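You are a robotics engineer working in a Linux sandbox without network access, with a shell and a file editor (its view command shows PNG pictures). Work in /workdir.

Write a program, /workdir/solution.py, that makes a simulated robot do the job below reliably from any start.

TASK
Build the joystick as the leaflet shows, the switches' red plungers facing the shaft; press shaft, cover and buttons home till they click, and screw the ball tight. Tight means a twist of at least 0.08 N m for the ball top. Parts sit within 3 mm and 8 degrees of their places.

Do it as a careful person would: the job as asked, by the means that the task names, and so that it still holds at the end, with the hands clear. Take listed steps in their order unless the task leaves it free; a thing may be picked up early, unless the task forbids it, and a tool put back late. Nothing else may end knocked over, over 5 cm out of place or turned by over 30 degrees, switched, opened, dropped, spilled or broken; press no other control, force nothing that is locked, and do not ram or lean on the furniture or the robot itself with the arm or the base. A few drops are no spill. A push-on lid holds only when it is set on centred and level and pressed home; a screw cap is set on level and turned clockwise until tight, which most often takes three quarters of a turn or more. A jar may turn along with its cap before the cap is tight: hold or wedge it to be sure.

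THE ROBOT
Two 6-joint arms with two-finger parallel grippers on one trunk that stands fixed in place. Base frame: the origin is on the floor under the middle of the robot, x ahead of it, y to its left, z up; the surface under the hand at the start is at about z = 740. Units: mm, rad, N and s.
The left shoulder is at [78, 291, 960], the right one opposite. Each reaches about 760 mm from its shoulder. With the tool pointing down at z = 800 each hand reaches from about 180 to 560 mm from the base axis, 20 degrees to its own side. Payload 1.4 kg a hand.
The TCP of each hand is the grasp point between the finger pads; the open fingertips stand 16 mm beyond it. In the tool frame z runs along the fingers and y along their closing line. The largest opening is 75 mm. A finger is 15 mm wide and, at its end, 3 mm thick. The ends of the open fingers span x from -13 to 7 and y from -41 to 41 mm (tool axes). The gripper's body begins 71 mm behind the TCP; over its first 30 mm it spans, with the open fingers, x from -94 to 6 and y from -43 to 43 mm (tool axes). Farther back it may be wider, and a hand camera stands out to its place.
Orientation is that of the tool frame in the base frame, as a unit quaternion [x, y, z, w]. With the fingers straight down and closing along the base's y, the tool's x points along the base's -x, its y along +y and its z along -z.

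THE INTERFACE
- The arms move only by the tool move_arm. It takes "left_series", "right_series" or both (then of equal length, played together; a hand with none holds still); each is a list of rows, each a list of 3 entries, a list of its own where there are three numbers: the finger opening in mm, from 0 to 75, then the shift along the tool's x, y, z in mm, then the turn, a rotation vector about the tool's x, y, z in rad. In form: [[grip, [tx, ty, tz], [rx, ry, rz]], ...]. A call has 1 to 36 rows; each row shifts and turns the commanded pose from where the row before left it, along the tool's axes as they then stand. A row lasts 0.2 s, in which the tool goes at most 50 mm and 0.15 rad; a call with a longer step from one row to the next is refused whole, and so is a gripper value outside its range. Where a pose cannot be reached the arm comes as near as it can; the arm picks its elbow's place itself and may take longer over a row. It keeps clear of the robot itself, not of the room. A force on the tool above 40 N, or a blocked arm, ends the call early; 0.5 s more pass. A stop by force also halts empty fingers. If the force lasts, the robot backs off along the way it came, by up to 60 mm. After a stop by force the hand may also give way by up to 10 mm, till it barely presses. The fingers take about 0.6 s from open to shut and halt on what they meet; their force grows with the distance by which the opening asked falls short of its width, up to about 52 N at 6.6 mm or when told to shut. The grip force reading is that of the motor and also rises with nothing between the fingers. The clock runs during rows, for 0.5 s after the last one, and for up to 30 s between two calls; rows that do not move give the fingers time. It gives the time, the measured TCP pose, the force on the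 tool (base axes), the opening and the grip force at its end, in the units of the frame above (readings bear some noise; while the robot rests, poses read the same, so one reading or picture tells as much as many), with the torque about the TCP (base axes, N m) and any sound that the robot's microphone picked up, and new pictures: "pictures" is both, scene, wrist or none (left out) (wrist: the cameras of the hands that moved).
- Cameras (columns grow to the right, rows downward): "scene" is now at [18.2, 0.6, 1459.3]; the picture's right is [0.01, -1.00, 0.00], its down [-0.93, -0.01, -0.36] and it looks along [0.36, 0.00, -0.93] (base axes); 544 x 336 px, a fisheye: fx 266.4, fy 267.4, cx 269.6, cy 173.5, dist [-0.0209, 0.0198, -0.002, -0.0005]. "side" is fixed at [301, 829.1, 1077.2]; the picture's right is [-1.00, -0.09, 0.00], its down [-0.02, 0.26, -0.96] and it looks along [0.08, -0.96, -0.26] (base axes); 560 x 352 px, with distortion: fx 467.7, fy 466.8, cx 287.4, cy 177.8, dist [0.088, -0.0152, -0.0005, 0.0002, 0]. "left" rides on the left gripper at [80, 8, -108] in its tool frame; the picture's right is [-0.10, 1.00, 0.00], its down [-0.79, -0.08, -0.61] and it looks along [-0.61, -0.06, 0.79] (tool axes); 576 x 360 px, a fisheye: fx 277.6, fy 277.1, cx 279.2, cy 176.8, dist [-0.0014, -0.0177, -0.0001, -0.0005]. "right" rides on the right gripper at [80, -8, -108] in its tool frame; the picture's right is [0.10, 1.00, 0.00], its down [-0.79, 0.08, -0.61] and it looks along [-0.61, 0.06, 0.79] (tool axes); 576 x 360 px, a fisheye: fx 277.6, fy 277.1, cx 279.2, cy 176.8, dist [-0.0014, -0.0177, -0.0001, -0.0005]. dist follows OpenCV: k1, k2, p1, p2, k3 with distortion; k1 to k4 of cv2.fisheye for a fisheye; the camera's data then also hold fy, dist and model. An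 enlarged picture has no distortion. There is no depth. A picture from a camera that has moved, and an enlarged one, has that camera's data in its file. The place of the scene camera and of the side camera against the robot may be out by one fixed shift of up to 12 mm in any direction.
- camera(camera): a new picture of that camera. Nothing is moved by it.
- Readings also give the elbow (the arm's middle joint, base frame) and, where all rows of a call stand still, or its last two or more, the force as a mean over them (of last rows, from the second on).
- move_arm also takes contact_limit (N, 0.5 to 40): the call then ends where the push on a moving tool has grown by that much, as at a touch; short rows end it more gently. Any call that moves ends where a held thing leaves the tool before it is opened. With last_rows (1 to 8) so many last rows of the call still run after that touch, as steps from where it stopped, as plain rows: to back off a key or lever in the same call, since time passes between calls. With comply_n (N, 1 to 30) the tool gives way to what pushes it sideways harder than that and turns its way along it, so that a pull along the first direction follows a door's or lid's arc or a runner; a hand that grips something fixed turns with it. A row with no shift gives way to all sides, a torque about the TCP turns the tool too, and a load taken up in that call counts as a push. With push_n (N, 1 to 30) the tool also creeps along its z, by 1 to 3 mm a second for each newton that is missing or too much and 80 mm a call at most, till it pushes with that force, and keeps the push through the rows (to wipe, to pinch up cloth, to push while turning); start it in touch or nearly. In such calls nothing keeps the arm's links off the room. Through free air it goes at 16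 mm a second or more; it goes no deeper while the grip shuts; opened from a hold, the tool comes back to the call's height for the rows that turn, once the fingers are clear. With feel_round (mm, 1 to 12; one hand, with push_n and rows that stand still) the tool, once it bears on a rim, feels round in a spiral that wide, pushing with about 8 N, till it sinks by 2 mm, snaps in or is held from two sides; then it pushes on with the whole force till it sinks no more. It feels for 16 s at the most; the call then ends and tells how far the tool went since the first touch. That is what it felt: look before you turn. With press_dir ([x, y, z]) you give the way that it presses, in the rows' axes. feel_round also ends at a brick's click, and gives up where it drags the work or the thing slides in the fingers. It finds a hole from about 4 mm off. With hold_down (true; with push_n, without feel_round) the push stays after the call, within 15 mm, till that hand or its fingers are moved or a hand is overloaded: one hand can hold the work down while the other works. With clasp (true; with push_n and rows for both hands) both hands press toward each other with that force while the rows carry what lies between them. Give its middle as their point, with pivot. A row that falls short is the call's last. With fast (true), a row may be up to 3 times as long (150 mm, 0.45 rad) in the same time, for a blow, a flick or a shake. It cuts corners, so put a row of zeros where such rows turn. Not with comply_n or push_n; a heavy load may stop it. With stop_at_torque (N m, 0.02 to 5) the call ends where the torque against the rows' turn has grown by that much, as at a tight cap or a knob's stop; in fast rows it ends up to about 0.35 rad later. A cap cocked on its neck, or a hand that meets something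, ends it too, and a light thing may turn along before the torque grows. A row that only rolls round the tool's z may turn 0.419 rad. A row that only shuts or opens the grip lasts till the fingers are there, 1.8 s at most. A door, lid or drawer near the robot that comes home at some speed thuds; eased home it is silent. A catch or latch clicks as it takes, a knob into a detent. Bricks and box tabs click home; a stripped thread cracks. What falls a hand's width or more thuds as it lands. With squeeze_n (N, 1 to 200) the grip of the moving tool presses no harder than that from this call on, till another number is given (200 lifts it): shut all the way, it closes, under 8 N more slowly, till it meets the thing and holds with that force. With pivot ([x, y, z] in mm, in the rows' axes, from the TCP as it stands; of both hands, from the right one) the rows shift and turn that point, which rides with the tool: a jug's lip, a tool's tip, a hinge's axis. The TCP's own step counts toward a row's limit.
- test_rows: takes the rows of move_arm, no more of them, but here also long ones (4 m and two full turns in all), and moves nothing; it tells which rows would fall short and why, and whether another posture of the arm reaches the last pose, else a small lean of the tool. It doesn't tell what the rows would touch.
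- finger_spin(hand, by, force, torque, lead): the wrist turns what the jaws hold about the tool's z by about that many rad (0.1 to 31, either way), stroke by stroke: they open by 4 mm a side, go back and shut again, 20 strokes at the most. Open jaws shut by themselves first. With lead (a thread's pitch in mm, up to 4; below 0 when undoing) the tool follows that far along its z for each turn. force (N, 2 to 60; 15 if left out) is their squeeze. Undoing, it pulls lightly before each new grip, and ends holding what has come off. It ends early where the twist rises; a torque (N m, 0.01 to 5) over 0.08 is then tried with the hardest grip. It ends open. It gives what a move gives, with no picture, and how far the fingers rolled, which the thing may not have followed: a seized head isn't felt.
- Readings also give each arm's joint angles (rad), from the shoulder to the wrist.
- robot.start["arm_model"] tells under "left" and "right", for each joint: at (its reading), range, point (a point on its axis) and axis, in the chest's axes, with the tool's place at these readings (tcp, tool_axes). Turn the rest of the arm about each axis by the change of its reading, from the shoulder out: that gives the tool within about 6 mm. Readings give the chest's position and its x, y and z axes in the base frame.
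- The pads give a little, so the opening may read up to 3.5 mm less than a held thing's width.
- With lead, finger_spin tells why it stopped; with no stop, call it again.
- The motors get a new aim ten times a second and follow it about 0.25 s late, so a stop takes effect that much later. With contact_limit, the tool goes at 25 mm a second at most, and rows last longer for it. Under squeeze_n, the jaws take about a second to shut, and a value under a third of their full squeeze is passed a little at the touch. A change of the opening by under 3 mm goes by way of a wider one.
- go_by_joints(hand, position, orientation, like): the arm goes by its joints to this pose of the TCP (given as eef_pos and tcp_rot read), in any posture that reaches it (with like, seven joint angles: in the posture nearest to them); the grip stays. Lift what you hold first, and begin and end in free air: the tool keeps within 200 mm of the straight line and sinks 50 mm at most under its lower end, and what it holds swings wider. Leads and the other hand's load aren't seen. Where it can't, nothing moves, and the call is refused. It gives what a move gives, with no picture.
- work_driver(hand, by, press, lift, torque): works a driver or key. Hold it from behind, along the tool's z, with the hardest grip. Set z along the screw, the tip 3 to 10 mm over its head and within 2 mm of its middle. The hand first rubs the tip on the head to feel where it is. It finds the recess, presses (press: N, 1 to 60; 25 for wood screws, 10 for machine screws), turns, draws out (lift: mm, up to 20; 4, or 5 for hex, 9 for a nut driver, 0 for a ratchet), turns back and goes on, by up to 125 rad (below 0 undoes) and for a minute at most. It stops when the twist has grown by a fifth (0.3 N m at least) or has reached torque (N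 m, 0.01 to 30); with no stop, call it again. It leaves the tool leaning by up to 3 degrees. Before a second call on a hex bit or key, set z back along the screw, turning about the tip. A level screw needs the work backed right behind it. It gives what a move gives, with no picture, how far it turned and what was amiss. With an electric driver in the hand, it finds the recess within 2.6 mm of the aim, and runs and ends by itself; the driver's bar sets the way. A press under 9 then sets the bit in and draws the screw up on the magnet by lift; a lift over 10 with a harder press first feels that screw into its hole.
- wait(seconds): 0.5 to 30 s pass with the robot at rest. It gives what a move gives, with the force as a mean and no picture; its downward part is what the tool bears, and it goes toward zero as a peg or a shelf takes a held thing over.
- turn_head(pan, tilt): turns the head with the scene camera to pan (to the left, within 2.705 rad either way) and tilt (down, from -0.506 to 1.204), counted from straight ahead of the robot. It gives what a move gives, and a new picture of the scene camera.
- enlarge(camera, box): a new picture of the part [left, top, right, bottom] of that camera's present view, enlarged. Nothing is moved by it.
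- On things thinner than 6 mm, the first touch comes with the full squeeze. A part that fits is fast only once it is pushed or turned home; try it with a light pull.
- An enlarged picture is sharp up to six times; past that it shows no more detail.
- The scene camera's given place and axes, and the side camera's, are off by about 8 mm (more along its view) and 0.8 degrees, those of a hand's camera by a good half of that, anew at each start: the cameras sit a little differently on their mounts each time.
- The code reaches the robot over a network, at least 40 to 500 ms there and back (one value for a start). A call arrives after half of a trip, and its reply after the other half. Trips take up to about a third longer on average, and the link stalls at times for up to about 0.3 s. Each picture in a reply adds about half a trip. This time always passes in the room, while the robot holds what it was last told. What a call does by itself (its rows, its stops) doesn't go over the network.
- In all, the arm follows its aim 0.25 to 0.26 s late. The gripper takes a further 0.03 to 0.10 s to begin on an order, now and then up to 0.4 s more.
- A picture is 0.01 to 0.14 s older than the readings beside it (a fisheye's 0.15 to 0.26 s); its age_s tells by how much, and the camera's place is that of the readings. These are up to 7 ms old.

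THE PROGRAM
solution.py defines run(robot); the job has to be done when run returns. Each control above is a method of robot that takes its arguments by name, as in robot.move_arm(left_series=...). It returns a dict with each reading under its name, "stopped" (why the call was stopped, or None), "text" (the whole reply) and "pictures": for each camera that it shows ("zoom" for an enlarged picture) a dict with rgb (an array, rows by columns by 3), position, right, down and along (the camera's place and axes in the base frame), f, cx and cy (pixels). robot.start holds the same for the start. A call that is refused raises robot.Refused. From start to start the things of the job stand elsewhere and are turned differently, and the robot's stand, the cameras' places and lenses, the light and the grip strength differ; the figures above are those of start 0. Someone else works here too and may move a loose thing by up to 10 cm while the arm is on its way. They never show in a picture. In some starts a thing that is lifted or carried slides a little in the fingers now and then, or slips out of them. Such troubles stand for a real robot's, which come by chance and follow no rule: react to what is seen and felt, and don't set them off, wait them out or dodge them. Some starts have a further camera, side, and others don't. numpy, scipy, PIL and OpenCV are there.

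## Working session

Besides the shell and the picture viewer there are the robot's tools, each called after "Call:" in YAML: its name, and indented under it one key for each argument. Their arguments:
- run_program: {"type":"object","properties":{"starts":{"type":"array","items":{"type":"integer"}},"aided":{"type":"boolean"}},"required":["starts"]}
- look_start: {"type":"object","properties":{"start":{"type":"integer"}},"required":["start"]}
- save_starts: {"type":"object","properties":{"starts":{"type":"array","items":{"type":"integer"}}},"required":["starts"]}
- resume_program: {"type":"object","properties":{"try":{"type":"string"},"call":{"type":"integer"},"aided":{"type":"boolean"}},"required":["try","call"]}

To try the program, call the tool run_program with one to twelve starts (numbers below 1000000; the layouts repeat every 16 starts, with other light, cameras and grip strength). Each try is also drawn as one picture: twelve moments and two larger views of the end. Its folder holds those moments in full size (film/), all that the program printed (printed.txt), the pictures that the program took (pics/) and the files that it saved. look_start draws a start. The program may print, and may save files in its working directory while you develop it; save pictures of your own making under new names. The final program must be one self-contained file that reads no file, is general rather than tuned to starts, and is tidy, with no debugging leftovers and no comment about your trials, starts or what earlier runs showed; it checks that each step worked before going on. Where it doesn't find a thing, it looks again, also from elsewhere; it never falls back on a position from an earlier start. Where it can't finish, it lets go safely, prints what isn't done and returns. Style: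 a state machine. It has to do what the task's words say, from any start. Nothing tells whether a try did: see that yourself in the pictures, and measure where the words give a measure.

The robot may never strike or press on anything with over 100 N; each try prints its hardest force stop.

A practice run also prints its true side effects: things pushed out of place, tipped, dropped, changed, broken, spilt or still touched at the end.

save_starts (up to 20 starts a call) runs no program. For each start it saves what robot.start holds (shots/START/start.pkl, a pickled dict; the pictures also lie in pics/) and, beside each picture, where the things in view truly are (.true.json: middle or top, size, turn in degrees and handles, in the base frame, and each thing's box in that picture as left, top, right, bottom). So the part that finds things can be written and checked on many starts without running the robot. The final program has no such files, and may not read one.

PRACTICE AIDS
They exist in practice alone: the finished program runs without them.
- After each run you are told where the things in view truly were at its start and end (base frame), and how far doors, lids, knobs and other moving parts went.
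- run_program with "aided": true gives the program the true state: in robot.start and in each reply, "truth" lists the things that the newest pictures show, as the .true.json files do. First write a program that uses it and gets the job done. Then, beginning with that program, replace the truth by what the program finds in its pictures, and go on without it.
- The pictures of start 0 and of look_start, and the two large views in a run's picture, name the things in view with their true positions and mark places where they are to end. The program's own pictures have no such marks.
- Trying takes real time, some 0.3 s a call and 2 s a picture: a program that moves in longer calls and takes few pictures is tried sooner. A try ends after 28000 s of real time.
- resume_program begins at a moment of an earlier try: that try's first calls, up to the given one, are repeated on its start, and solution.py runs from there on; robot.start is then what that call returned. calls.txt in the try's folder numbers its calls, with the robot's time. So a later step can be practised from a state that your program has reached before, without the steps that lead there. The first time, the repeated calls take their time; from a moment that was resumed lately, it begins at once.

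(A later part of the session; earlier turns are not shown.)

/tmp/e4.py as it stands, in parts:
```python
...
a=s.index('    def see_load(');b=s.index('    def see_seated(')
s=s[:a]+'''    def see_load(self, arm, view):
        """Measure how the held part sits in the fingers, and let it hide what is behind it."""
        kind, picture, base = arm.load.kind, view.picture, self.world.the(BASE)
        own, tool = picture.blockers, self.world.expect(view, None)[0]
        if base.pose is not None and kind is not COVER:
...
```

```bash
cd /workdir && cat src/g_arm.py src/h_eyes.py
```

```text
# ----------------------------------------------------------------------------
# An arm with its gripper and camera
# ----------------------------------------------------------------------------

# Ways to shake the joints loose; the later ones serve where the robot's body is in the way.
DITHERS = [FRICTION * signs * size for size in (1, 0.6, 0.3, 0)
           for signs in ([1, 1, -1, -1, -1, 1], [-1, 1, -1, -1, 1, -1])]
MOST_GIVE = 0.15  # rad by which a joint may be held off its aim


class Arm:
    def __init__(self, robot, world, hand):
        self.robot, self.world, self.hand, self.side = robot, world, hand, SIDES[hand]
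        world.arms[hand] = self
        self.take(robot.start)
        self.aim, self.grip, self.droop = self.q, 75.0, np.zeros(6)
        self.whole = robot.start["pictures"][hand]
        self.mount = inverse(forward(self.side, self.q)) @ camera_pose(self.whole)
        self.load = self.held = None
        self.parked = self.tied = False
        self.alternatives = []  # other ways in which the load may sit in the fingers
        self.snags = []  # postures in which the present part could not be fetched
        self.measured = False  # a clear picture has shown how the load sits

    def take(self, reply):
        self.reply = reply
        self.q = read_joints(self.hand, reply)
        self.gap = reply[self.hand + "_finger_gap"]
        self.force = np.array(reply[self.hand + "_wrist_force"])
        self.torque = np.array(reply[self.hand + "_torque"])
        self.world.listen(reply)

    @property
    def tool(self):
        return forward(self.side, self.q + self.world.joint_errors(self.hand, self.q))

    def joints(self, tool):
        q = self.world.readings(self.hand, tool)
        if not q[2] > JOINT_LOW[2] - 0.01:
            raise Trouble("a pose is out of reach")
        return q

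    def reaches(self, tool):
        return joint_slack(self.world.readings(self.hand, tool)).min() > 0.04

    def aimed(self, q, force=0.0):
        """The command that brings the joints to q, bearing the load and pushing down so hard."""
        weight = self.load.kind.weight if self.load else 0.0
        return q + self.droop + (weight - force) * jacobian(self.side, q)[2] / STIFFNESS

    def strength(self):
        """The hardest push down that the soft joints give in this posture."""
        return MOST_GIVE / np.abs(jacobian(self.side, self.q)[2] / STIFFNESS).max()

    def leg(self, start, end, stride, count=1):
        """The fewest rows that lead from one set of joint angles to another."""
        tools = [forward(self.side, q) for q in np.linspace(start, end, count + 1)]
        steps = [inverse(a) @ b for a, b in zip(tools, tools[1:])]
        rows = [[self.grip, step[:3, 3].tolist(), rotvec(step[:3, :3]).tolist()] for step in steps]
        excess = max(max(norm(shift) / 45, norm(turn) / 0.14) for _, shift, turn in rows) / stride
        return rows if excess <= 1 else self.leg(start, end, stride, math.ceil(count * excess))

    def rows(self, aims, stride=1):
        aims = [self.aim, *within_limits(aims)]
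        return [row for a, b in zip(aims, aims[1:]) for row in self.leg(a, b, stride)]

    def allows(self, aims):
        """Whether the robot will follow these joint angles without meeting its own body."""
        if not any(near_body(forward(self.side, q)) for q in aims):
            return True
        series = {self.hand + "_series": self.rows(aims, 3)[:36]}
        return "fall short" not in self.world.listen(self.robot.test_rows(**series))["text"]

    def confinement(self, tool):
        """The cost of how close the robot's body is to the way down to a pose.

        The arm that is at work would be in the other's way, so it tries the mirror image."""
        if not near_body(tool):
            return 0.0
        arm = next((arm for arm in self.world.arms.values() if not arm.parked), self)
        mirror = 1 if arm is self else np.array([-1, 1, 1, 1, -1, -1])
        for margin, cost in ((16, 0.0), (10, 1.0), (4, 3.5)):
            q = self.world.readings(self.hand, shifted(tool, [-margin, 0, -3])) * mirror
            if np.isfinite(q).all():
                down = [raised(arm.side, q, tool[2, 3] + up) for up in (200, 70, 50, 30, 15, -3)]
                if arm.allows([raised(arm.side, arm.aim, 950), *down]):
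                    return cost
        return np.inf

    def play_first(self, choices):
        """Play the first of these ways that the robot allows."""
        for aims in choices:
            if self.allows(aims):
                return self.play(aims)
        raise Trouble("the robot's body is in the way")

    def play(self, aims):
        """Command these joint angles one after the other."""
        rows, self.aim = self.rows(aims), within_limits(aims[-1])
        for first in range(0, len(rows), 36):
            self.arrive(self.robot.move_arm(**{self.hand + "_series": rows[first:first + 36]}))

    def arrive(self, reply):
        self.take(reply)
        if reply["stopped"] or "out of reach" in reply["text"]:
            self.aim, self.droop = self.q, np.zeros(6)
            raise Trouble(reply["stopped"] or "the arm fell short")

    def go_by_joints(self, aim):
        """Rows are relative and their small errors add up; this command is absolute."""
        read = forward(self.side, aim)
        reply = self.robot.go_by_joints(
            hand=self.hand, position=read[:3, 3].tolist(),
            orientation=Rotation.from_matrix(read[:3, :3]).as_quat().tolist(),
            like=[float(angle) for angle in self.reply[self.hand + "_joint angles"]])
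        self.aim = aim
        self.arrive(reply)

    def line(self, tool, count):
        """Joint angles in so many steps along the straight line to a pose."""
        start = self.tool
        step = difference(tool, start)
        return np.array([self.joints(nudged(start, step * (k + 1) / count)) for k in range(count)])

    def travel(self, tool, grip=None):
        """Go to a pose over all that is in the way, and stay till the arm has come to rest."""
        self.parked = False
        load = placed([self.load.shape.envelope], self.held) if self.load else ()
        self.grip = self.grip if grip is None else grip
        goal, gap = self.joints(tool), max(self.gap, self.grip)
        paths = (route(self.world, self.hand, self.q, goal, gap, load, floor) for floor in (0, 900))
        self.play_first([self.aimed(q) for q in path + [goal]] for path in paths)
        with suppress(self.robot.Refused):
            self.go_by_joints(self.aim)
        self.play([self.aim])

    def ease(self, tool, speed=2.5, learn=True):
        """Go straight to a pose; a dying dither keeps friction from holding the joints back."""
        step = difference(tool, self.tool)
        path = self.line(tool, max(5, math.ceil(norm(step[:3]) / speed + norm(step[3:]) / 0.05)))
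        sizes = [2.0] * (len(path) - 2) + [1.8, 1.6, 1.4, 1.2, 1.0, 0.7, 0, 0]
        aims = np.array([self.aimed(path[min(k, len(path) - 1)]) for k in range(len(sizes))])
        sizes = sizes * (-1.0) ** np.arange(len(sizes), 0, -1)
        self.play_first(aims + np.outer(sizes, dither) for dither in DITHERS)
        miss = difference(self.tool, tool)
        if learn:
            if norm(miss[:3]) > 11:
                raise Trouble("something holds the hand back")
            droop = self.droop + 0.3 * (path[-1] - self.q)
            self.droop = np.clip(droop, -FRICTION / 2, FRICTION / 2)
        return miss

    def push(self, tool, force):
        """Push straight down with a force, the tool being at about this pose."""
        aim = self.aimed(self.joints(tool), force)
        self.play_first([*np.linspace(self.aim, aim, 4)[1:],
                         *(aim + np.outer([1.6, -1.6, 1.4, -1.2, 0.8, 0], dither))]
                        for dither in DITHERS)

    def set_grip(self, grip):
        self.grip = float(np.clip(grip, 0, 75))
        self.play([self.aim] * 3)

    def swing(self, tool, centre, start, end, force):
        """Turn a pose about the upright through a point, leading each joint by its friction."""
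        angles = np.linspace(start, end, math.ceil(abs(end - start) / 0.125) + 1)
        path = np.array([self.joints(swung(tool, centre, angle)) for angle in angles])
        rates = np.gradient(path, abs(angles[1] - start), axis=0)
        lead = 0.7 * FRICTION * np.clip(rates / 0.03, -1, 1)
        self.play([self.aimed(q, force) + ahead for q, ahead in zip(path[1:], lead[1:])])

    def has(self, hold):
        """Whether the fingers' gap is that of this hold."""
        return hold.width - 4.5 < self.gap < hold.spread + 2.5

    def take_hold(self, part, place, hold):
        self.set_grip(0)
        log("grip", None, [], self.gap, hold.width)  #D
        part.lose()
        if not self.has(hold):
            raise Trouble(f"the fingers did not get the {part.kind.name}")
        held = inverse(self.tool) @ place
        self.load, self.held = part, shifted(held, [0, -apply(held, hold.point)[1], 0])
        if hold.righting:
            self.held = hold.squared(self.held)
        self.alternatives = [hold.squared(self.held)] if hold.skew else []
        part.held, part.leads, self.measured = True, [], False

    def tug(self):
        """Whether the held part is fast: the hand does not follow a light pull."""
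        low = self.tool
        self.ease(shifted(low, UP * 8), learn=False)
        log("pull", None, [], difference(self.tool, low)[:3], self.force)  #D
        return self.tool[2, 3] < low[2, 3] + 4

    def let_go(self, grip):
        """Stop pushing, then open."""
        self.play([self.q + self.droop])
        if self.load:
            self.load.held, self.load = False, None
        self.set_grip(grip)

    def withdraw(self):
        """Rise straight out of the work, as far as the arm can."""
        tool = self.tool
        top = max(0, TABLE + 135 + (self.load.kind.height if self.load else 0) - tool[2, 3])
        for rise, ahead in product(np.linspace(top, 0, 8)[:-1], (0, 20, 50)):
            above = shifted(tool, [ahead, 0, rise])
            if rise > 5 and self.reaches(above) and self.allows(self.line(above, 6)):
                return self.ease(above, 6, learn=False)

    def park(self):
        home = hand_down([230, 430 * self.side, 950])
        if not self.parked:
            if self.world.standing():
                self.travel(home)
            else:
                self.go_by_joints(self.joints(home))
            self.parked = True

    def calibrate(self):
        """Learn how the camera sits from where it sees the fingers."""
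        for grip, radius in ((75, 62), (36, 42)):
            self.set_grip(grip)
            view = self.view(apply(self.tool, [0, 0, 8]), radius)
            view.picture.blockers = []
            shape = finger_outline(self.gap)
            expected, _, spread = self.world.expect(view, None)
            fit = view.picture.search(shape, expected, spread, expected[:3, 2], tries=8)
            log("calibrate", view, [(shape, fit)], self.hand, fit.score)  #D
            if fit.score > GOOD_FIT:
                self.world.learn(view, None, shape, fit)

    def enlarge(self, point, radius):
        trim = self.world.trims[self.hand][:6]
        direction = apply(inverse(self.tool @ nudged(self.mount, trim)), point)
        box = zoom_box(self.whole, direction, radius / norm(direction))
        return self.world.listen(self.robot.enlarge(camera=self.hand, box=box))["pictures"]["zoom"]

    def view(self, point, radius):
        """An enlarged picture round a point."""
        return self.as_view(Picture(self.enlarge(point, radius)))

    def as_view(self, picture):
        """A picture just taken, with the fingers marked as hiding things."""
        trim = self.world.trims[self.hand][:6]
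        turn = forward(self.side, self.q)[:3, :3].T @ picture.read[:3, :3]
        mount = pose(self.mount[:3, 3], turn)
        picture.blockers = placed(finger_solids(round(self.gap)), inverse(nudged(mount, trim)))
        return View(self.hand, picture, mount, self.q)
# ----------------------------------------------------------------------------
# Looking
# ----------------------------------------------------------------------------


class Eyes:
    def __init__(self, robot, world):
        self.robot, self.world = robot, world

    def scan_from_head(self):
        scene = self.robot.turn_head(pan=0.0, tilt=1.05)["pictures"]["scene"]
        back = inverse(camera_pose(scene))
        boxes = [zoom_box(scene, apply(back, [x, y, TABLE]), 0.22)
                 for x, y in product((290, 570), (-270, 10, 290))]
        picture = top_view([self.robot.enlarge(camera="scene", box=box)["pictures"]["zoom"]
                            for box in boxes])
        view = View("scene", picture, picture.read)
        Survey(self.world, view).whole()
        log("survey", view, [(t.shape, Fit(self.world.expect(view, t)[0])) for t in self.world.standing()], [t.kind.name for t in self.world.missing()])  #D

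    def scan_from_hand(self, arm, point):
        tiles = [arm.enlarge(point + arm.tool[:3, 1] * aside, 150) for aside in (-230, 0, 230)]
        view = arm.as_view(top_view(tiles))
        log("survey", view, [(t.shape, Fit(self.world.expect(view, t)[0])) for t in self.world.standing()], [t.kind.name for t in self.world.missing()])  #D
        return Survey(self.world, view)

    def hunt(self, arm, part, lead):
        """Look round a point for a part that may lie any way round, and on anything."""
        part.lose()
        survey, base = self.scan_from_hand(arm, lead), self.world.the(BASE)
        if base.known and norm(below(base.pose[:3, 3]) - lead) < BASE.radius:
            with suppress(Trouble):
                self.see(survey.view, base)
        best = (0.0, None, Fit(None))
        for clue in part.kind.clues:
            for spot in [lead] * (part.kind is SHAFT) + survey.patches_near(lead, part.kind, clue):
                if best[2].score < 0.75:
                    best = max(best, self.examine(arm, part, clue, spot), key=lambda item: item[0])
        _, view, fit = best
        if fit.score > 0.5:
            self.world.put_anyhow(part, self.world.camera(view) @ fit.pose)
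            self.world.learn(view, part, part.shape, fit)

    def examine(self, arm, part, clue, spot):
        """The best fit of the part on the line of sight to a spot: its weight, view and fit."""
        def shows_clue(at):
            if not kind.marks or clue.colour != kind.colour:
                return True
            marks = apply(at, kind.marks)
            marks = marks[~hidden(marks, np.zeros(3), placed(shape.solids, at))]
            return picture.values_at(marks, coloured).any()

        def best_from(starts):
            fits = [picture.refine(shape, at, at, spread, (14, 10, 8, 6, 4, 3, 2, 2))
                    for at in starts]
            return max((fit for fit in fits if fit.count > 90 and shows_clue(fit.pose)
                        and not self.world.is_taken(part, camera @ fit.pose)),
                       key=lambda fit: picture.weight(shape, fit), default=Fit(starts[0]))

        kind, shape, step = part.kind, part.shape, max(4.5, part.kind.reach / 7)
        view = arm.view(spot, 1.5 * kind.reach + clue.slack + 10)
        picture, camera = view.picture, self.world.camera(view)
        solids, back = self.world.solids_near(spot, part), inverse(camera)
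        coloured = colour_masks(picture)[clue.colour]
        ray = spot + np.outer(np.linspace(0.25, 0, 25), camera[:3, 3] - spot)
        if solids:
            spot = ray[np.r_[outside(ray[:-1], solids) < 8, True].argmax()]
        starts = [back @ pose(spot, matrix) @ pose(-clue.point) for matrix in kind.attitudes(step)]
        starts = picture.likeliest(shape, starts, clue.slack, step / 2.8, 150)
        picture.blockers += placed(solids, back)
        spread = np.diag(np.r_[4, 4, 12, [0.2 if kind.topple else 0.002] * 3] ** 2)
        fit = best_from(starts)
        if kind.topple > 3:
            fit = best_from([fit.pose @ pose(kind.middle, rot(turn)) @ pose(-kind.middle)
                             for turn in math.pi * np.eye(4, 3)])
        for size in (2, 1):
            jolts = size * np.diag([2.5] * 3 + [0.1 * bool(kind.topple)] * 3)
            fit = best_from([nudged(fit.pose, jolt) for jolt in (np.zeros(6), *jolts, *-jolts)])
        log("hunt", view, [(shape, fit)], kind.name, clue.colour, fit.score, fit.count, (camera @ fit.pose)[:3, 3], round(lean(camera @ fit.pose) * 57.3), spot)  #D
        return picture.weight(shape, fit), view, fit

    def see(self, view, thing, least=GOOD_FIT):
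        """Where a standing thing is according to this view, unless the hand's load hides it."""
        world, picture = self.world, view.picture
        own, expected = picture.blockers, world.expect(view, thing)[0]
        shown = picture.visible_edges(thing.shape, expected)[0]
        if world.arms[view.camera].load and len(shown) < 30:
            return thing.pose
        solids = world.solids_near(thing.pose[:3, 3], thing)
        picture.blockers = own + placed(solids, inverse(world.camera(view)))
        fit = world.find(view, thing)
        if fit.score < least + 0.15:
            moved = world.find(view, thing, 5, 0.1 if thing.kind.period else 0)
            if moved.score > max(fit.score + 0.12, GOOD_FIT + 0.1):
                world.doubt(thing, 5, 0.1)
                fit = moved
        log("see", view, [(thing.shape, fit)], thing.kind.name, round(fit.score, 2), fit.count, difference(world.camera(view) @ fit.pose, thing.pose) * DEG)  #D
        if fit.score < least:
            raise Trouble(f"the {thing.kind.name} is not where it was")
        seen = world.learn(view, thing, thing.shape, fit)
        picture.blockers = own
        return seen

    def see_ball_axis(self, view, ball):
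        """Where the ball's top points, going by its brass insert; None if that does not show."""
        camera, picture = self.world.camera(view), view.picture
        centre = apply(self.see(view, ball), BALL_CENTRE)
        normals = directions(math.pi, 0.04)
        normals = normals[normals @ (camera[:3, 3] - centre) > 0.3 * norm(camera[:3, 3] - centre)]
        points = apply(inverse(self.world.camera(view)), centre + BALL_CENTRE[2] * normals)
        red, _, blue = picture.values_at(points, picture.rgb).astype(float).T
        brass = normals[red > 1.6 * blue + 8]
        if len(brass) > 40 and norm(brass.mean(0)) > 0.93:
            return -brass.mean(0) / norm(brass.mean(0))
        return None

    def see_load(self, arm, view):
        """Measure how the held part sits in the fingers, and let it hide what is behind it."""
        kind, picture, base = arm.load.kind, view.picture, self.world.the(BASE)
        own, tool = picture.blockers, self.world.expect(view, None)[0]
        if base.pose is not None and kind is not COVER:
            picture.blockers = own + placed(base.shape.solids, self.world.expect(view, base)[0])
        expected = tool @ arm.held
        fit = max((self.fit_load(picture, kind, tool, tool @ held, arm.measured)
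                   for held in (arm.held, *arm.alternatives)), key=lambda fit: fit.score)
        arm.alternatives = []
        log("load", view, [(kind.shape, fit)], kind.name, fit.score, fit.count, difference(inverse(tool) @ fit.pose, arm.held) * DEG)  #D
        if fit.count < 60 or arm.measured and 0.35 < fit.score < GOOD_FIT:
            fit = Fit(expected)
        elif fit.score < 0.45:
            raise Trouble(f"the {kind.name} is not seen in the fingers")
        arm.held, arm.measured = inverse(tool) @ fit.pose, arm.measured or fit.score > 0.75
        picture.blockers = own + placed(kind.shape.solids, fit.pose)

    @staticmethod
    def fit_load(picture, kind, tool, expected, measured):
        """The part sits as expected unless it clearly fits better slid, or askew in the jaws."""
        def within(shift, turn, more=0.0):
            lever = np.eye(6)
            lever[:3, 3:] = np.cross(np.eye(3), apply(tool, [0, 0, 10]) - expected[:3, 3])
            spread = lever @ spread_of(tool, shift, turn) @ lever.T + more
            return picture.search(kind.shape, expected, spread, expected[:3, 2], kind.period, 6)

        if measured:
            fit = within([0.4, 0.3, 0.15], [0.004] * 3)
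            slid = within([3, 0.5, 4], [0.01, 0.07, 0.04])
            log("slid", None, [], fit.score, slid.score, difference(inverse(tool) @ slid.pose, inverse(tool) @ expected) * DEG)  #D
            return slid if slid.score > max(fit.score + 0.12, 0.72) else fit
        fit = within([1.2, 0.5, 0.25], [0.01, 0.015, 0.015])
        slid = within([3, 0.5, 4], [0.01, 0.025, 0.04])
        log("slid", None, [], fit.score, slid.score, difference(inverse(tool) @ slid.pose, inverse(tool) @ expected) * DEG)  #D
        deeper = abs(difference(slid.pose, expected)[:3] @ tool[:3, 2])
        if slid.score > fit.score + (0.04 if deeper > 2.2 else 0.1):
            fit = slid
        if fit.score < 0.65 and kind.period:
            askew = within([3, 1, 3], [0.01] * 3, spread_of(expected, [0] * 3, [0, 0, 0.3]))
            fit = askew if askew.score > fit.score + 0.1 else fit
        return fit

    def see_seated(self, view, part, seat):
        """The pose, in the base's frame, of a part that should be on a seat; None if unseen."""
        base, kind, picture = part.host, part.kind, view.picture
        own, back = picture.blockers, inverse(self.world.camera(view))
        picture.blockers = own + placed(kind.shape.solids, back @ base.pose @ seat)
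        frame = self.see(view, base, 0.4)
        frame = inverse(self.world.camera(view)) @ frame
        picture.blockers = own + placed(base.kind.shape.solids, frame)
        for rider in base.riders:
            if rider is not part:
                picture.blockers += placed(rider.kind.shape.solids, frame @ rider.seat)
        spread = spread_of(frame, [0.6, 0.6, 4], [0.03, 0.03, 0.03])
        fit = picture.search(kind.shape, frame @ seat, spread, frame[:3, 2], kind.period)
        log("seated", view, [(kind.shape, fit)], kind.name, fit.score, fit.count, difference(inverse(frame) @ fit.pose, seat) * DEG)  #D
        return inverse(frame) @ fit.pose if fit.score > 0.45 else None
```

```bash
cd /workdir && for d in runs/053_*; do echo == $d; grep -n -B3 "is caught" $d/printed.txt | cut -c1-200 | head -24; done; cat hooks.py go1.py go.py go0.py
```

```text
== runs/053_start234
194-261 down [-0.7 -0.   0.7 -0.1  0.2 -0. ] [-0.4  3.2 -2.7 -0.4  0.8  0.9]
195-262 grip 9.0 9.8
196-263 pull [ 0.3 -0.4  3.4] [ 2.7 -1.9 -0.2]
197:Trouble in fetch: the shaft is caught on something
--
708-820 down [ 0.2 -0.3 -0.1 -0.   0.1 -0. ] [ 0.5  1.3  0.9 -1.8 -0.3  0.3]
709-821 grip 32.6 34
710-822 pull [-2.8 -0.6  2.5] [-1.7 -0.2 -1.4]
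711:Trouble in fetch: the ball is caught on something
--
743-876 down [-0.   0.9 -1.8 -0.1  0.2 -0. ] [ 0.5  0.1  1.7 -0.7 -0.6  0.2]
744-877 grip 32.6 34
745-878 pull [-1.8 -2.7  3.3] [-0.6 -0.6 -1.9]
746:Trouble in fetch: the ball is caught on something
== runs/053_start248
361-514 down [-0.8  0.5  0.4 -0.   0.1  0.1] [-0.8  4.5  1.5 -1.9 -2.9  0.8]
362-515 grip 27.4 29
363-516 pull [-1.6  0.4  3.7] [ 1.3  0.  -0.6]
364:Trouble in fetch: the button is caught on something
--
490-718 down [-0.7 -0.5 -0.6 -0.  -0.1 -0. ] [ 1.6  4.3 -0.5  0.3 -0.5  1. ]
491-719 grip 15.7 17
492-720 pull [-2.  -0.4  3.5] [ 2.3  1.4 -1.3]
493:Trouble in fetch: the sleeve is caught on something
--
512-752 down [-0.4  0.4  0.4 -0.1 -0.1  0. ] [ 0.3  4.7 -0.5  0.1  1.   1.6]
513-753 grip 15.5 17
514-754 pull [-3.3 -0.7  2.8] [-1.5 -0.6 -1.6]
515:Trouble in fetch: the sleeve is caught on something
== runs/053_start249
96-234 down [0.1 0.2 0.2 0.1 0.1 0.1] [-0.5  3.8  1.4 -1.6 -0.7  0.5]
97-235 grip 32.8 33.8
98-237 pull [-1.9  2.5  0.9] [-0.1  0.1 -2.5]
99:Trouble in fetch: the switch is caught on something
--
120-274 down [-2.6 -0.2  1.5  0.5  0.7 -0.1] [ 0.8  3.8 -2.3 -4.  -4.4 -0.3]
121-275 grip 33.1 33.8
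122-276 pull [-1.6 -1.   3.5] [ 1.3  0.3 -2.2]
123:Trouble in fetch: the switch is caught on something
== runs/053_start250
== runs/053_start251
== runs/053_start253
== runs/053_start254
== runs/053_start255
132-181 down [-1.5 -1.2 -0.9 -0.3  0.5  0.1] [-0.2  0.8 -2.1 -1.3  0.4 -0.6]
133-182 grip 19.6 20.2
134-183 pull [-1.6 -1.5  4. ] [-2.1 -0.5 -0.8]
135:Trouble in fetch: the switch is caught on something
--
155-216 down [-1.  -0.4  0.1 -0.1  0.2 -0. ] [-0.3  4.2 -2.1 -2.3  0.3 -0.6]
156-217 grip 19.4 20.2
157-218 pull [-0.  -0.9  2.9] [-4.  -1.9 -1.1]
158:Trouble in fetch: the switch is caught on something
--
177-251 down [ 0.9 -0.   0.8  0.1 -0.2 -0.1] [ 0.5  4.9 -1.3 -1.   0.4  0.2]
178-252 grip 19.5 20.2
179-253 pull [-0.7 -0.6  2. ] [1.3 0.4 0.6]
180:Trouble in fetch: the switch is caught on something
--
199-287 down [ 0.3  0.2  0.8 -0.  -0.  -0.1] [ 0.5  3.9 -0.3 -1.6  0.4  0.5]
200-288 grip 23.4 20.2
201-289 pull [-0.3 -0.5  3.4] [-0.3 -0.1 -0.4]
202:Trouble in fetch: the switch is caught on something
--
221-328 down [ 0.8  0.2 -0.1  0.  -0.1 -0.1] [ 0.2  3.7 -0.2 -0.7  0.6  0.9]
222-329 grip 19.6 20.2
223-330 pull [-1.9 -1.5  3. ] [ 1.3 -0.4 -1.2]
224:Trouble in fetch: the switch is caught on something
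== runs/053_start258
== runs/053_start259
== runs/053_start260
== runs/053_start261
375-777 down [-1.2 -0.2 -1.9  0.1  0.3  0. ] [ 0.5  3.1 -1.  -0.3 -0.9  0.1]
376-778 grip 8.8 9.8
377-779 pull [-2.2 -0.1  3. ] [-2.5 -1.3 -0.8]
378:Trouble in fetch: the shaft is caught on something
--
413-838 down [ 1.   0.6  1.8  0.1 -0.3  0.1] [ 0.4  7.   0.1  0.2 -0.7 -0.5]
414-839 grip 8.6 9.8
415-840 pull [-3.2 -0.7  0.4] [ 0.5 -0.1 -2. ]
416:Trouble in fetch: the shaft is caught on something
import pickle,time,os,glob,sys
np.set_printoptions(precision=1,suppress=True,linewidth=170)
DEG=np.array([1,1,1,57.3,57.3,57.3])
class Counted:
    Refused=Exception
    def __init__(s,r): s.r=r;s.n=0;s.start=r.start;s.Refused=r.Refused;s.truth={};s.clock=0
    def __getattr__(s,k):
        f=getattr(s.r,k)
        def g(**kw):
            s.n+=1;r=f(**kw);s.clock=r.get('clock',s.clock);s.last=r
            if 'truth' in r and r['truth']: s.truth=r['truth']
            odd=[l for l in r['text'].split('\n') if 'joints allow' not in l and not l.startswith(('left_','right_','chest','head','clock','stops so far')) and l.strip()]
            if k not in('enlarge','test_rows','turn_head') and odd: print('   !',s.n,k,' | '.join(odd)[:400])
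            return r
        return g
R=None;T0=time.time();LOGN=[0]
def log(tag,view,items,*a):
    LOGN[0]+=1;name=''
    if view is not None:
        pic=view.picture;name=f'v{R.n:03d}_{tag}'
        im=np.clip(255*(pic.rgb[...,::-1]/255.)**(1/1.4),0,255).astype(np.uint8).copy()
        for k,(sh,fit) in enumerate(items):
            P,_=pic.visible_edges(sh,fit.pose)
            for x,y in pic.pixels(apply(fit.pose,P)): cv2.circle(im,(int(x*16),int(y*16)),12,[(0,255,255),(255,0,255),(0,255,0)][k%3],-1,cv2.LINE_AA,4)
        cv2.imwrite(name+'.jpg',im)
        if tag!='survey': pickle.dump(dict(rgb=cv2.imencode('.png',pic.rgb)[1],f=pic.focal,centre=pic.centre,read=pic.read,blockers=pic.blockers,mount=view.mount,joints=view.joints,camera=view.camera,poses=[f.pose for _,f in items],a=a),open(name+'.pkl','wb'))
    print(f'{R.n:3d} {tag}',*[round(x,2) if isinstance(x,float) else x for x in a],flush=True)
KINDS={k.name:k for k in KIT}
class Pk(pickle.Pickler):
    def persistent_id(s,o):
        if isinstance(o,Kind): return ('kind',o.name)
        if isinstance(o,Counted): return ('robot',)
        if isinstance(o,type) and o.__module__==Job.__module__: return ('cls',o.__name__)
class Un(pickle.Unpickler):
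    def persistent_load(s,p): return KINDS[p[1]] if p[0]=='kind' else R if p[0]=='robot' else globals()[p[1]]
def checkpoint(job,state):
    print(f'== {state.__name__} call {R.n} clock {R.clock:.0f} real {time.time()-T0:.0f}',flush=True)
    if state.__name__=='recover': truth(R,True)
    with open(f's{R.n:03d}.state','wb') as f: Pk(f).dump((job,state.__name__))
def resume(folder,n):
    job,name=Un(open(glob.glob(f'/workdir/runs/{folder}*/s{n:03d}.state')[0],'rb')).load();R.n=n
    return job,getattr(job,name)
def truth(R,every=False):
    if 'truth' not in R.start: return
    b=[t for t in R.truth if t['name']=='joystick base']
    c=b[0]['centre'] if b else None
    print('   T',*[(t['name'][-6:],*map(int,t['centre']),int(t['yaw']),t['tilt']) for t in R.truth if 'mailer' not in t['name'] and (every or c is None or norm(np.subtract(t['centre'],c)[:2])<60)])
def summary():
    sys.stdout.flush();print('.'*1500)
def sabotage(job,chance={'switch':0.6},skip=()):
    rg=np.random.default_rng(int(abs(job.arms['left'].q[0])*1e5));play=Arm.play;plan={}
    def play2(self,aims):
        step=job.step
        if self.load and step and self.gap>5 and not self.load.host and self.grip==0 and not job.plan.relay:
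            if step.name not in plan: plan[step.name]=int(rg.integers(1,6)) if rg.random()<chance.get(step.kind.name,1) and step.name not in skip else -1
            plan[step.name]-=1
            if plan[step.name]==0:
                k=max(1,int(len(aims)*rg.uniform(0.3,0.9)));play(self,aims[:k])
                self.set_grip(self.gap+8);self.set_grip(0);self.aim=self.q
                raise Trouble('TEST DROP')
        return play(self,aims)
    Arm.play=play2
def run(robot):
    global R
    R=Counted(robot);job=Job(R);sabotage(job,dict(switch=0.2,shaft=0.3,ring=0.3,cover=0.25,button=0.3,sleeve=0.3,ball=0.8))
    job.run(job.prepare)
    print(' '*3000)
def run(robot):
    global R
    R=Counted(robot)
    key=round(robot.start['clock'])
    f,n=min((('049_start234',133,178),('049_start239',178,262),('049_start235',659,1058)),key=lambda c:abs(c[2]-key))[:2]
    job,st=resume(f,n)
    for a in job.arms.values(): a.snags=[]
    step=job.step;accept=Job.accept
    def acc(self):
        accept(self);return self.finish
    acc.__name__='accept';Job.accept=acc
    job.run(st)
    print(' '*3000)
def run(robot):
    global R
    R=Counted(robot);job=Job(R)
    job.run(job.prepare)
    print(' '*3000)
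```

```bash
cd /workdir && python3 - <<'P'
import glob,re,collections
import numpy as np
D=collections.defaultdict(list)
for f in sorted(glob.glob('runs/0[345]*_start*/printed.txt')):
    st=None;step=None
    L=open(f).read().split('\n')
    for i,l in enumerate(L):
        if l.startswith('=='): st=l.split()[1]
        m=re.match(r'\s*\d+ plan (\w+)',l)
        if m: step=m.group(1)
        m=re.match(r'\s*\d+ pull \[(.*?)\] \[(.*?)\]',l)
        if m:
            v=[float(x) for x in m.group(1).split()];F=[float(x) for x in m.group(2).split()]
            D[st].append((f.split('/')[1],step,v[2],F[2]))
for k,v in D.items():
    print(k,len(v))
    if k=='start_thread': print(sorted(x[2] for x in v)); print(sorted(x[3] for x in v))
    else: print([ (a[:3]+a[9:],b[:3],c,d) for a,b,c,d in v])
P
```

```text
start_thread 108
[0.1, 0.2, 0.2, 0.4, 0.4, 0.4, 0.4, 0.4, 0.4, 0.4, 0.5, 0.5, 0.5, 0.5, 0.5, 0.5, 0.5, 0.6, 0.6, 0.6, 0.6, 0.6, 0.6, 0.6, 0.6, 0.6, 0.7, 0.7, 0.7, 0.8, 0.8, 0.8, 0.8, 0.8, 0.9, 0.9, 0.9, 0.9, 1.0, 1.0, 1.0, 1.1, 1.1, 1.1, 1.1, 1.1, 1.2, 1.2, 1.2, 1.2, 1.2, 1.2, 1.3, 1.3, 1.3, 1.3, 1.3, 1.5, 1.5, 1.5, 1.5, 1.6, 1.6, 1.6, 1.6, 1.6, 1.7, 1.8, 1.8, 1.8, 1.8, 1.9, 2.0, 2.1, 2.1, 2.5, 3.1, 3.5, 3.6, 4.0, 4.8, 5.0, 5.1, 5.1, 5.1, 5.2, 5.3, 5.5, 5.6, 5.6, 5.6, 5.6, 6.2, 6.3, 6.4, 6.5, 6.6, 6.6, 6.7, 6.9, 7.1, 7.3, 7.4, 7.6, 8.1, 8.4, 8.7, 13.1]
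[-5.9, -5.4, -5.3, -5.3, -5.2, -5.2, -5.0, -5.0, -4.9, -4.8, -4.7, -4.6, -4.6, -4.5, -4.5, -4.5, -4.4, -4.4, -4.3, -4.1, -4.1, -4.0, -4.0, -3.9, -3.9, -3.8, -3.7, -3.7, -3.7, -3.7, -3.7, -3.7, -3.6, -3.5, -3.5, -3.5, -3.5, -3.5, -3.4, -3.4, -3.4, -3.2, -3.2, -3.1, -3.0, -2.9, -2.9, -2.9, -2.9, -2.9, -2.8, -2.7, -2.7, -2.7, -2.6, -2.6, -2.5, -2.4, -2.4, -2.4, -2.4, -2.3, -2.2, -2.2, -2.2, -2.1, -2.1, -2.1, -1.9, -1.9, -1.8, -1.8, -1.8, -1.7, -1.7, -1.6, -1.4, -1.4, -1.4, -1.3, -1.2, -1.2, -1.1, -1.1, -1.1, -1.0, -1.0, -1.0, -0.9, -0.8, -0.7, -0.6, -0.5, -0.5, -0.5, -0.5, -0.5, -0.5, -0.4, -0.3, -0.3, -0.2, -0.2, -0.1, 0.0, 0.4, 0.8, 1.4]
check 1
[('03383', 'but', 5.5, 0.0)]
recover 11
[('037108', 'swi', 9.1, 0.1), ('037108', 'but', 4.4, -0.4), ('042133', 'swi', 1.5, -0.3), ('042134', 'swi', 4.3, -0.8), ('049234', 'swi', -8.9, -5.9), ('049234', 'swi', -1.0, -3.5), ('049238', 'bal', 6.7, -1.9), ('049242', 'swi', 1.0, -1.2), ('049242', 'bal', 7.7, -1.4), ('049248', 'bal', 1.4, -1.1), ('053248', 'swi', 0.3, -0.8)]
give_up 1
[('049248', 'bal', 7.9, -0.4)]
fetch 31
[('053234', 'swi', 5.5, -2.2), ('053234', 'sha', 3.4, -0.2), ('053234', 'sha', 4.0, -1.6), ('053234', 'bal', 2.5, -1.4), ('053234', 'bal', 3.3, -1.9), ('053248', 'but', 3.7, -0.6), ('053248', 'but', 5.0, -1.0), ('053248', 'but', 5.3, -2.0), ('053248', 'sle', 3.5, -1.3), ('053248', 'sle', 2.8, -1.6), ('053248', 'sle', 4.1, -0.4), ('053249', 'swi', 4.2, -0.4), ('053249', 'swi', 0.9, -2.5), ('053249', 'swi', 3.5, -2.2), ('053249', 'swi', 6.4, -0.9), ('053249', 'swi', 5.4, -1.4), ('053249', 'swi', 5.2, -0.1), ('053249', 'swi', 5.2, -1.2), ('053250', 'swi', 5.0, -1.1), ('053250', 'rin', 4.4, -1.5), ('053254', 'swi', 6.7, -1.3), ('053255', 'swi', 4.0, -0.8), ('053255', 'swi', 2.9, -1.1), ('053255', 'swi', 2.0, 0.6), ('053255',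 'swi', 3.4, -0.4), ('053255', 'swi', 3.0, -1.2), ('053255', 'swi', 2.0, -0.9), ('053255', 'swi', 1.2, -0.6), ('053255', 'swi', 3.6, -1.1), ('053261', 'sha', 3.0, -0.8), ('053261', 'sha', 0.4, -2.0)]
```

```bash
cd /workdir && sed -n 1,400p src/f_plan.py
```

```text
# ----------------------------------------------------------------------------
# Planning: which hand holds a part how, and the way there
# ----------------------------------------------------------------------------

# Leans of the hand toward where its camera looks, and what each costs.
TILTS = {0.0: 0.0, 0.2: 0.5, -0.2: 0.8, 0.38: 1.2, -0.37: 1.6, 0.55: 2.0, 0.7: 2.8, 0.82: 3.5,
         1.05: 4.5}
WIDE_TILTS = np.linspace(-0.6, 0.82, 8)  # all that the hand can lean just above the table
LIFT = 30.0
SNAG_SIZE = (0.1, 0.25, 0.25, 0.2, 0.2, 0.3)  # postures this near to one that failed are avoided
STROKE_GAP = 48.0
OWN_FRONT = 150.0  # the robot's own mounting plate ends here; it would also block the camera
OWN_PLATE = np.mgrid[OWN_FRONT:OWN_FRONT + 1, -390:391:15, 830:921:15].reshape(3, -1).T


@dataclass
class Plan:
    part: Thing
    hand: str
    hold: Hold
    grasp: np.ndarray  # the tool in the part's frame
    target: np.ndarray  # where the part is to go
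    cost: float
    relay: bool = False  # the target is a spot on the bench


@dataclass
class Stroke:
    hand: str
    first: np.ndarray  # the tool's pose at its start, from the ball's centre
    angle: float
    cost: float


class Clutter:
    """All that a hand has to keep clear of."""

    def __init__(self, world, skip=None):
        points, margins = [OWN_PLATE], [np.zeros(len(OWN_PLATE))]
        for thing in world.things:
            carrier = thing.host or thing
            if thing.known and skip not in (thing, carrier):
                points.append(apply(thing.place, thing.kind.shape.skin))
                margins.append(np.full(len(points[-1]), carrier.kind.margin * world.caution))
        self.points, self.margins = np.concatenate(points), np.concatenate(margins)

    def room(self, tool, gap, load=()):
        """The least distance from the gripper and from the solids it carries."""
        local = apply(inverse(tool), self.points)
        near = (np.abs(local - [0, 0, -80]) < [150, 130, 210]).all(1)
        solids = [*HAND_SOLIDS, *finger_solids(round(gap)), *load]
        return (outside(local[near], solids) - self.margins[near]).min(initial=50)

    def opening(self, tool, width):
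        """The finger gap that is best for coming down round a part, and the room it leaves."""
        choices = [(width + 2 * play, min(self.room(shifted(tool, UP * up), width + 2 * play)
                                          for up in (0, 15, 35)), play) for play in (8, 5, 3)]
        return max(choices, key=lambda choice: min(choice[1] + 1, choice[2]))[:2]


def strain(world, hand, tools):
    """The cost of tool poses: high near the joints' limits, endless beyond them."""
    q = world.readings(hand, tools)
    slack = joint_slack(q)
    cost = 3 * np.clip(0.3 - slack, 0, None).sum(-1) + 0.1 * abs(q[..., 5]) + 0.5 * abs(q[..., 1])
    ahead = (tools @ [-WRIST_TO_TCP[0], 0, -110, 1])[..., 0] - OWN_FRONT
    cost += 0.03 * np.clip(115 - ahead, 0, None)
    for snag in world.arms[hand].snags:
        cost += 2.0 * (np.abs(q - snag) < SNAG_SIZE).all(-1)
    lowest = (tools[..., 2, :3] @ np.concatenate(HAND_BOXES).T).min(-1) + tools[..., 2, 3]
    return np.where((slack.min(-1) > 0.07) & (ahead > 75) & (lowest > TABLE - 1), cost, np.inf)


def near_body(tool):
    return tool[2, 3] < 930 and apply(tool, gripper_corners(40))[:, 0].min() < OWN_FRONT + 110


def blindness(grasp):
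    """The cost of holding the cover so that the camera cannot see past its edge."""
    beyond = (np.abs(apply(grasp, CAMERA)[:2]) - COVER.shape.skin[:, :2].max(0)).max()
    return 0.2 * np.clip(20 - beyond, 0, 18)


def workable(kind, place, choices, most_lift):
    """The grasps that leave the hand clear of the part itself and, raised a bit, of the table."""
    found = []
    for hold, grasp, cost in choices:
        lift = max(0, TABLE + 1.5 - apply(place @ grasp, gripper_corners(hold.width))[:, 2].min())
        grasp = shifted(grasp, place[2, :3] * lift)
        solids = HAND_SOLIDS + finger_solids(round(hold.spread + 6))
        if lift < most_lift and outside(apply(inverse(grasp), kind.shape.skin), solids).min() > 0:
            found.append((hold, grasp, cost + hold.cost + 4 * abs(hold.skew)))
    if not found:
        raise Trouble(f"the fingers cannot get round the {kind.name}")
    holds, grasps, costs = zip(*found)
    return holds, np.array(grasps), np.array(costs)


@lru_cache
def upright_grasps(kind, skews):
    choices = []
    for hold, skew in product(kind.holds, (0.0, *skews)):
        hold = replace(hold, skew=skew)
        for yaw, (tilt, cost) in product(hold.yaws, TILTS.items()):
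            grasp = hold.grasp(yaw, tilt)
            choices.append((hold, grasp, cost + (kind is COVER and blindness(grasp))))
    return workable(kind, pose(UP * TABLE), choices, 2.5)


def righting_grasps(kind, place):
    """Grasps with level jaws on a toppled part; those that can right it farthest cost least."""
    choices = []
    for hold, skew in product(kind.holds, (0.0, *kind.skews)):
        hold = replace(hold, point=hold.point - UP * 2.5, skew=skew, righting=True)
        for (x, y, z), tilt in product(hold.sides @ place[:3, :3].T, WIDE_TILTS):
            if abs(z) < (0.75 if kind.period > 2 else 0.3):
                tool = hand_down(apply(place, hold.point), math.atan2(-x, y) + skew, tilt)
                grasp = inverse(place) @ tool @ inverse(pose(hold.pad))
                end = righted(kind, hold, inverse(hold.squared(inverse(grasp))))
                unsteady = 0.15 * apply(end, hold.point)[2] * (kind is SWITCH)
                choices.append((hold, grasp, 4 * abs(z) + abs(tilt) / 2 + 5 * lean(end) + unsteady))
    return workable(kind, place, choices, 6)


def righted(kind, hold, grasp, flat=False):
    """The pose over a spot that is nearest to upright (or to flat) for a part held like this."""
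    tilt = math.atan2(-grasp[2, 0], -grasp[2, 2])
    tilt -= flat * math.copysign(math.pi / 2, tilt)
    tool = hand_down([0, 0, 0], 0, np.clip(tilt, WIDE_TILTS[0], WIDE_TILTS[-1]))
    points = apply(tool @ inverse(grasp), kind.shape.skin)
    lowest = min(points[:, 2].min(), apply(tool, gripper_corners(hold.width))[:, 2].min() - 1.5)
    return shifted(tool @ inverse(grasp), -np.r_[points[:, :2].mean(0), lowest])


def turned(kind, at):
    """All the poses in which a part looks as it does in this one."""
    period = kind.period or math.pi / 12
    return [at @ pose(yaw=k * period) for k in range(round(2 * math.pi / period))]


def strains(world, tools, rise):
    """For each hand, the cost of tool poses from which it must be able to rise so far."""
    return np.array([np.maximum(strain(world, hand, tools),
                                strain(world, hand, shifted(tools, UP * rise)) / 2)
                     for hand in SIDES])


class Grips:
    """The ways to take hold of a thing, with their costs for each hand."""

    def __init__(self, world, thing, skews=()):
        self.world, self.thing, self.clutter = world, thing, Clutter(world, thing)
        self.holds, self.grasps, self.costs = upright_grasps(thing.kind, skews)
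        self.tools = None
        self.attitude = pose()  # in which the thing is set down on the bench

    def righting(self):
        self.holds, self.grasps, self.costs = righting_grasps(self.thing.kind, self.thing.place)
        return self.at(self.thing.place)

    def at(self, place, rise=LIFT):
        self.tools = place @ self.grasps
        self.costs = self.costs + strains(self.world, self.tools, rise)
        for k in np.flatnonzero(np.isfinite(self.costs).any(0)):
            self.costs[:, k] += self.crowding(self.tools[k], self.holds[k].spread)
            if self.thing.leads and np.isfinite(self.costs[:, k]).any():
                self.costs[:, k] += self.hindrance(place, self.tools[k], self.holds[k])
        return self

    def only(self, hand, hold, grasp):
        self.holds, self.grasps = [hold], grasp[None]
        self.costs = np.array([[0 if side == hand else np.inf] for side in SIDES])
        if hold.righting:
            self.attitude = righted(self.thing.kind, hold, grasp, self.thing.kind is SHAFT)
        return self

    def crowding(self, tool, width):
        room = self.clutter.opening(tool, width)[1]
        return np.inf if room < 0 else 0.15 * max(0, 9 - room)

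    def hindrance(self, place, tool, hold):
        """The cost of what would be pinched with a fallen part, or hide it from the camera."""
        solids = self.world.solids_near(place[:3, 3], self.thing)
        swept = [(x, side * gap / 2, TIP - 1.5) for x, side in product(range(-7, 8, 2), (1, -1))
                 for gap in np.arange(hold.width + 1, hold.spread + 14, 4)]
        pinched = bool(solids) and outside(apply(tool, swept), solids).min() < 0
        unseen = hidden(apply(place, self.thing.kind.shape.skin[::8]), apply(tool, CAMERA), solids)
        return 8 * (pinched + unseen.mean())

    def table(self, targets, rise=LIFT, twist=0.0):
        """The cost, by hand, target and grasp, of bringing the thing to the targets."""
        able = np.isfinite(self.costs).any(0)
        table = np.full((len(SIDES), len(targets), len(able)), np.inf)
        ends = [strains(self.world, (targets @ pose(yaw=-turn))[:, None] @ self.grasps[able], rise)
                for turn in {0.0, twist / 2, twist}]
        table[..., able] = self.costs[:, None, able] + np.max(ends, 0)
        return table

    def plan(self, targets, rise=LIFT, twist=0.0, extras=0.0):
        """The cheapest plan, or None; extras are further costs of the targets."""
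        table = self.table(np.array(targets), rise, twist) + np.reshape(extras, (-1, 1))
        best, found, tested = None, 0, set()
        for _ in range(600):
            side, target, k = choice = np.unravel_index(table.argmin(), table.shape)
            cost = table[choice]
            if cost == np.inf or best and (cost > best.cost - 0.2 or found > 25):
                break
            arm, tool = self.world.arms[list(SIDES)[side]], targets[target] @ self.grasps[k]
            if self.tools is not None and (side, k) not in tested:
                tested.add((side, k))
                table[side, :, k] += arm.confinement(self.tools[k])
                continue
            table[choice], bar = np.inf, best.cost if best else np.inf
            cost += self.crowding(tool, self.holds[k].spread)
            found += cost < np.inf
            if cost < bar and (cost := cost + arm.confinement(tool)) < bar:
                best = Plan(self.thing, arm.hand, self.holds[k], self.grasps[k], targets[target],
                            cost)
        return best


def cheapest(plans):
    return min(filter(None, plans), key=lambda plan: plan.cost, default=None)


def depth_in(outline, points):
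    """How far the points lie inside the convex hull of an outline; below zero outside it."""
    return -outside(points, [hull(outline[:, :2])])


def free_spots(world, grips, near, avoid=()):
    """Poses on the bench where a thing can be set down, and what each costs."""
    grid = np.mgrid[280:521:24, -300:301:24].reshape(2, -1).T.astype(float)
    radius = np.linalg.norm(apply(grips.attitude, grips.thing.kind.shape.skin)[:, :2], axis=1).max()
    room = cKDTree(grips.clutter.points[:, :2]).query(grid)[0] - radius
    for outline in avoid:
        room = np.minimum(room, -depth_in(outline, grid) - radius)
    good = (room > 8) & (depth_in(world.bench, grid) > 0.8 * radius + 15)
    wanted = 110 if grips.holds[0].righting else 40
    cost = 0.04 * np.clip(wanted - room, 0, None) + np.linalg.norm(grid - near[:2], axis=1) / 400
    yaws = np.arange(12) * math.pi / 6
    spots = [pose([*spot, TABLE], yaw=yaw) for spot in grid[good] for yaw in yaws]
    return np.reshape(spots, (-1, 4, 4)), np.repeat(cost[good], len(yaws))


class Planner:
    """Plans the next move of a part toward the seat of a step."""

    def __init__(self, world, step):
        self.world, self.step = world, step
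        self.seat = world.the(BASE).pose @ shifted(step.seat, UP * step.drop)

    def to_seat(self, grips):
        kind = self.step.kind
        return grips.plan(turned(kind, self.seat), self.step.clear - self.step.drop, kind.twist)

    def to_bench(self, grips, near, avoid=()):
        """Sets the part down where it can be taken up again for its seat."""
        spots, costs = free_spots(self.world, grips, near, avoid)
        onward = Grips(self.world, grips.thing).at(self.seat, self.step.clear - self.step.drop)
        later = onward.table(spots).min((0, 2))
        if grips.holds[0].righting:
            leans = np.array([hand_down(UP * 25, yaw, tilt)
                              for yaw, tilt in product(ALONG_X, WIDE_TILTS[[0, -1]])])
            again = strains(self.world, spots[:, None] @ leans, LIFT)
            later = later.clip(0, 5) + again.clip(0, 3).sum(2).min(0)
        plan = grips.plan(spots @ grips.attitude, extras=costs + later)
        return plan and replace(plan, relay=True)

    def best(self, parts, steps):
        """Straight to the seat where that is easy, else by way of the bench; None if no way."""
        plan = cheapest(map(self.direct, parts))
        if plan is None or plan.cost > 4.5 and not self.step.relays:
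            plan = (cheapest(map(self.relay, parts)) or plan
                    or cheapest(self.clearing(part, steps) for part in parts))
        return plan

    def direct(self, part):
        if not part.toppled:
            return self.to_seat(Grips(self.world, part).at(part.place))
        return self.to_seat(Grips(self.world, part).righting()) if part.kind is SHAFT else None

    def relay(self, part, avoid=()):
        if part.toppled:
            plan = Grips(self.world, part).righting().plan([part.place])
            return plan and replace(plan, relay=True)
        if part.kind is SHAFT:
            return None
        grips = Grips(self.world, part, part.kind.skews).at(part.place)
        return self.to_bench(grips, part.place[:3, 3], avoid)

    def clearing(self, part, steps):
        """Moves another part out of the way of the hand."""
        for other in self.world.standing():
            near = min(norm((other.pose - at)[:2, 3]) for at in (part.place, self.seat))
            if other is part or not other.kind.holds or near > 150 + other.kind.radius:
                continue
            stood, other.pose = other.pose, None
            plan = self.direct(part) or self.relay(part)
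            other.pose = stood
            if plan:
                avoid = [apply(at @ plan.grasp, gripper_corners(60))
                         for at in (part.place, plan.target)]
                step = next(step for step in steps if step.kind is other.kind and not step.done)
                if plan := Planner(self.world, step).relay(other, avoid):
                    return plan
        return None


def vantages(world, point, distance):
    """Hands and their poses that show a point from different sides, the easiest first."""
    clutter, choices, eyes = Clutter(world), [], []
    for hand, yaw, tilt in product(SIDES, np.arange(12) * math.pi / 6, (-0.2, 0.0, 0.38)):
        tool = hand_down(point, yaw, tilt) @ pose(UP * -distance)
        choices.append((strain(world, hand, tool) + TILTS[tilt], hand, tool))
    for cost, hand, tool in sorted(choices, key=lambda choice: choice[0]):
        eye = apply(tool, CAMERA)
        if (cost < np.inf and all(norm(eye - other) > 90 for other in eyes)
                and clutter.room(tool, 75) > 12 and world.arms[hand].confinement(tool) < 1):
            eyes.append(eye)
            yield hand, tool


def swung(tool, centre, angle):
    """The pose turned clockwise about the upright line through a point."""
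    return pose(centre, yaw=-angle) @ pose(-centre) @ tool


def turning_room(world, hand, tool, centre, angles):
    """For each angle, whether the open hand can be swung so far round the ball."""
    tools = np.array([swung(tool, centre, angle) for angle in angles])
    clutter = Clutter(world, world.the(BALL))
    costs = np.max([strain(world, hand, shifted(tools, UP * up)) for up in (-7, 10)], 0)
    return [cost < np.inf and clutter.room(shifted(at, UP * -7), STROKE_GAP) > 4
            for cost, at in zip(costs, tools)]


def best_stroke(world, centre):
    """The longest easy stroke round the ball, or None."""
    angles, strokes = np.arange(140) * math.pi / 35, []
    for hand, (tilt, cost) in product(SIDES, TILTS.items()):
        grasp, run = shifted(BALL.holds[0].grasp(0, tilt), -np.array(BALL_CENTRE)), 0
        room = turning_room(world, hand, shifted(grasp, centre), centre, angles[:70])
        for angle, free in zip(angles, room + room):
            run = run + 1 if free else 0
            span = (run - 1) * angles[1]
            used = min(0.88 * span, 2.7)
            if used > 0.25:
                first = swung(grasp, np.zeros(3), angle - (span + used) / 2)
                strokes.append(Stroke(hand, first, used, 0.25 * cost - used - 0.05 * span))
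    return cheapest(strokes)


def raised(side, q, height):
    """The arm's posture with the TCP straight above, as near as the joints allow."""
    tool = forward(side, q)
    tool[2, 3] = max(tool[2, 3], height)
    inward = (swivel_point(side) - tool[:3, 3]) * [0.01, 0.01, 0]
    while np.isnan(q := joints_for(side, tool)).any():
        tool = shifted(tool, inward)
    return within_limits(q, 0.03)


def route(world, hand, start, goal, gap, load, floor):
    """Joint angles that lead straight up, across above everything, and straight down."""
    side, clutter = SIDES[hand], Clutter(world)
    ends = [forward(side, q)[2, 3] for q in (start, goal)]

    def room(level):
        a, b = raised(side, start, level), raised(side, goal, level)
        step = jacobian(side, (a + b) / 2) @ (b - a)
        path = np.linspace(a, b, 2 + int(norm(step[:3]) / 15 + norm(step[3:]) / 0.15))
        return min(clutter.room(forward(side, q + world.joint_errors(hand, q)), gap, load)
                   for q in path)

    levels = np.arange(max(floor, min(ends)), max(*ends, 960) + 1, 20)
    level = next((z for z in levels if room(z) > 16), None) or max(levels, key=room)
    up, down = ([raised(side, q, z) for z in np.arange(level, end, -25)]
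                for q, end in zip((start, goal), ends))
    return up[::-1] + down + [goal]
```

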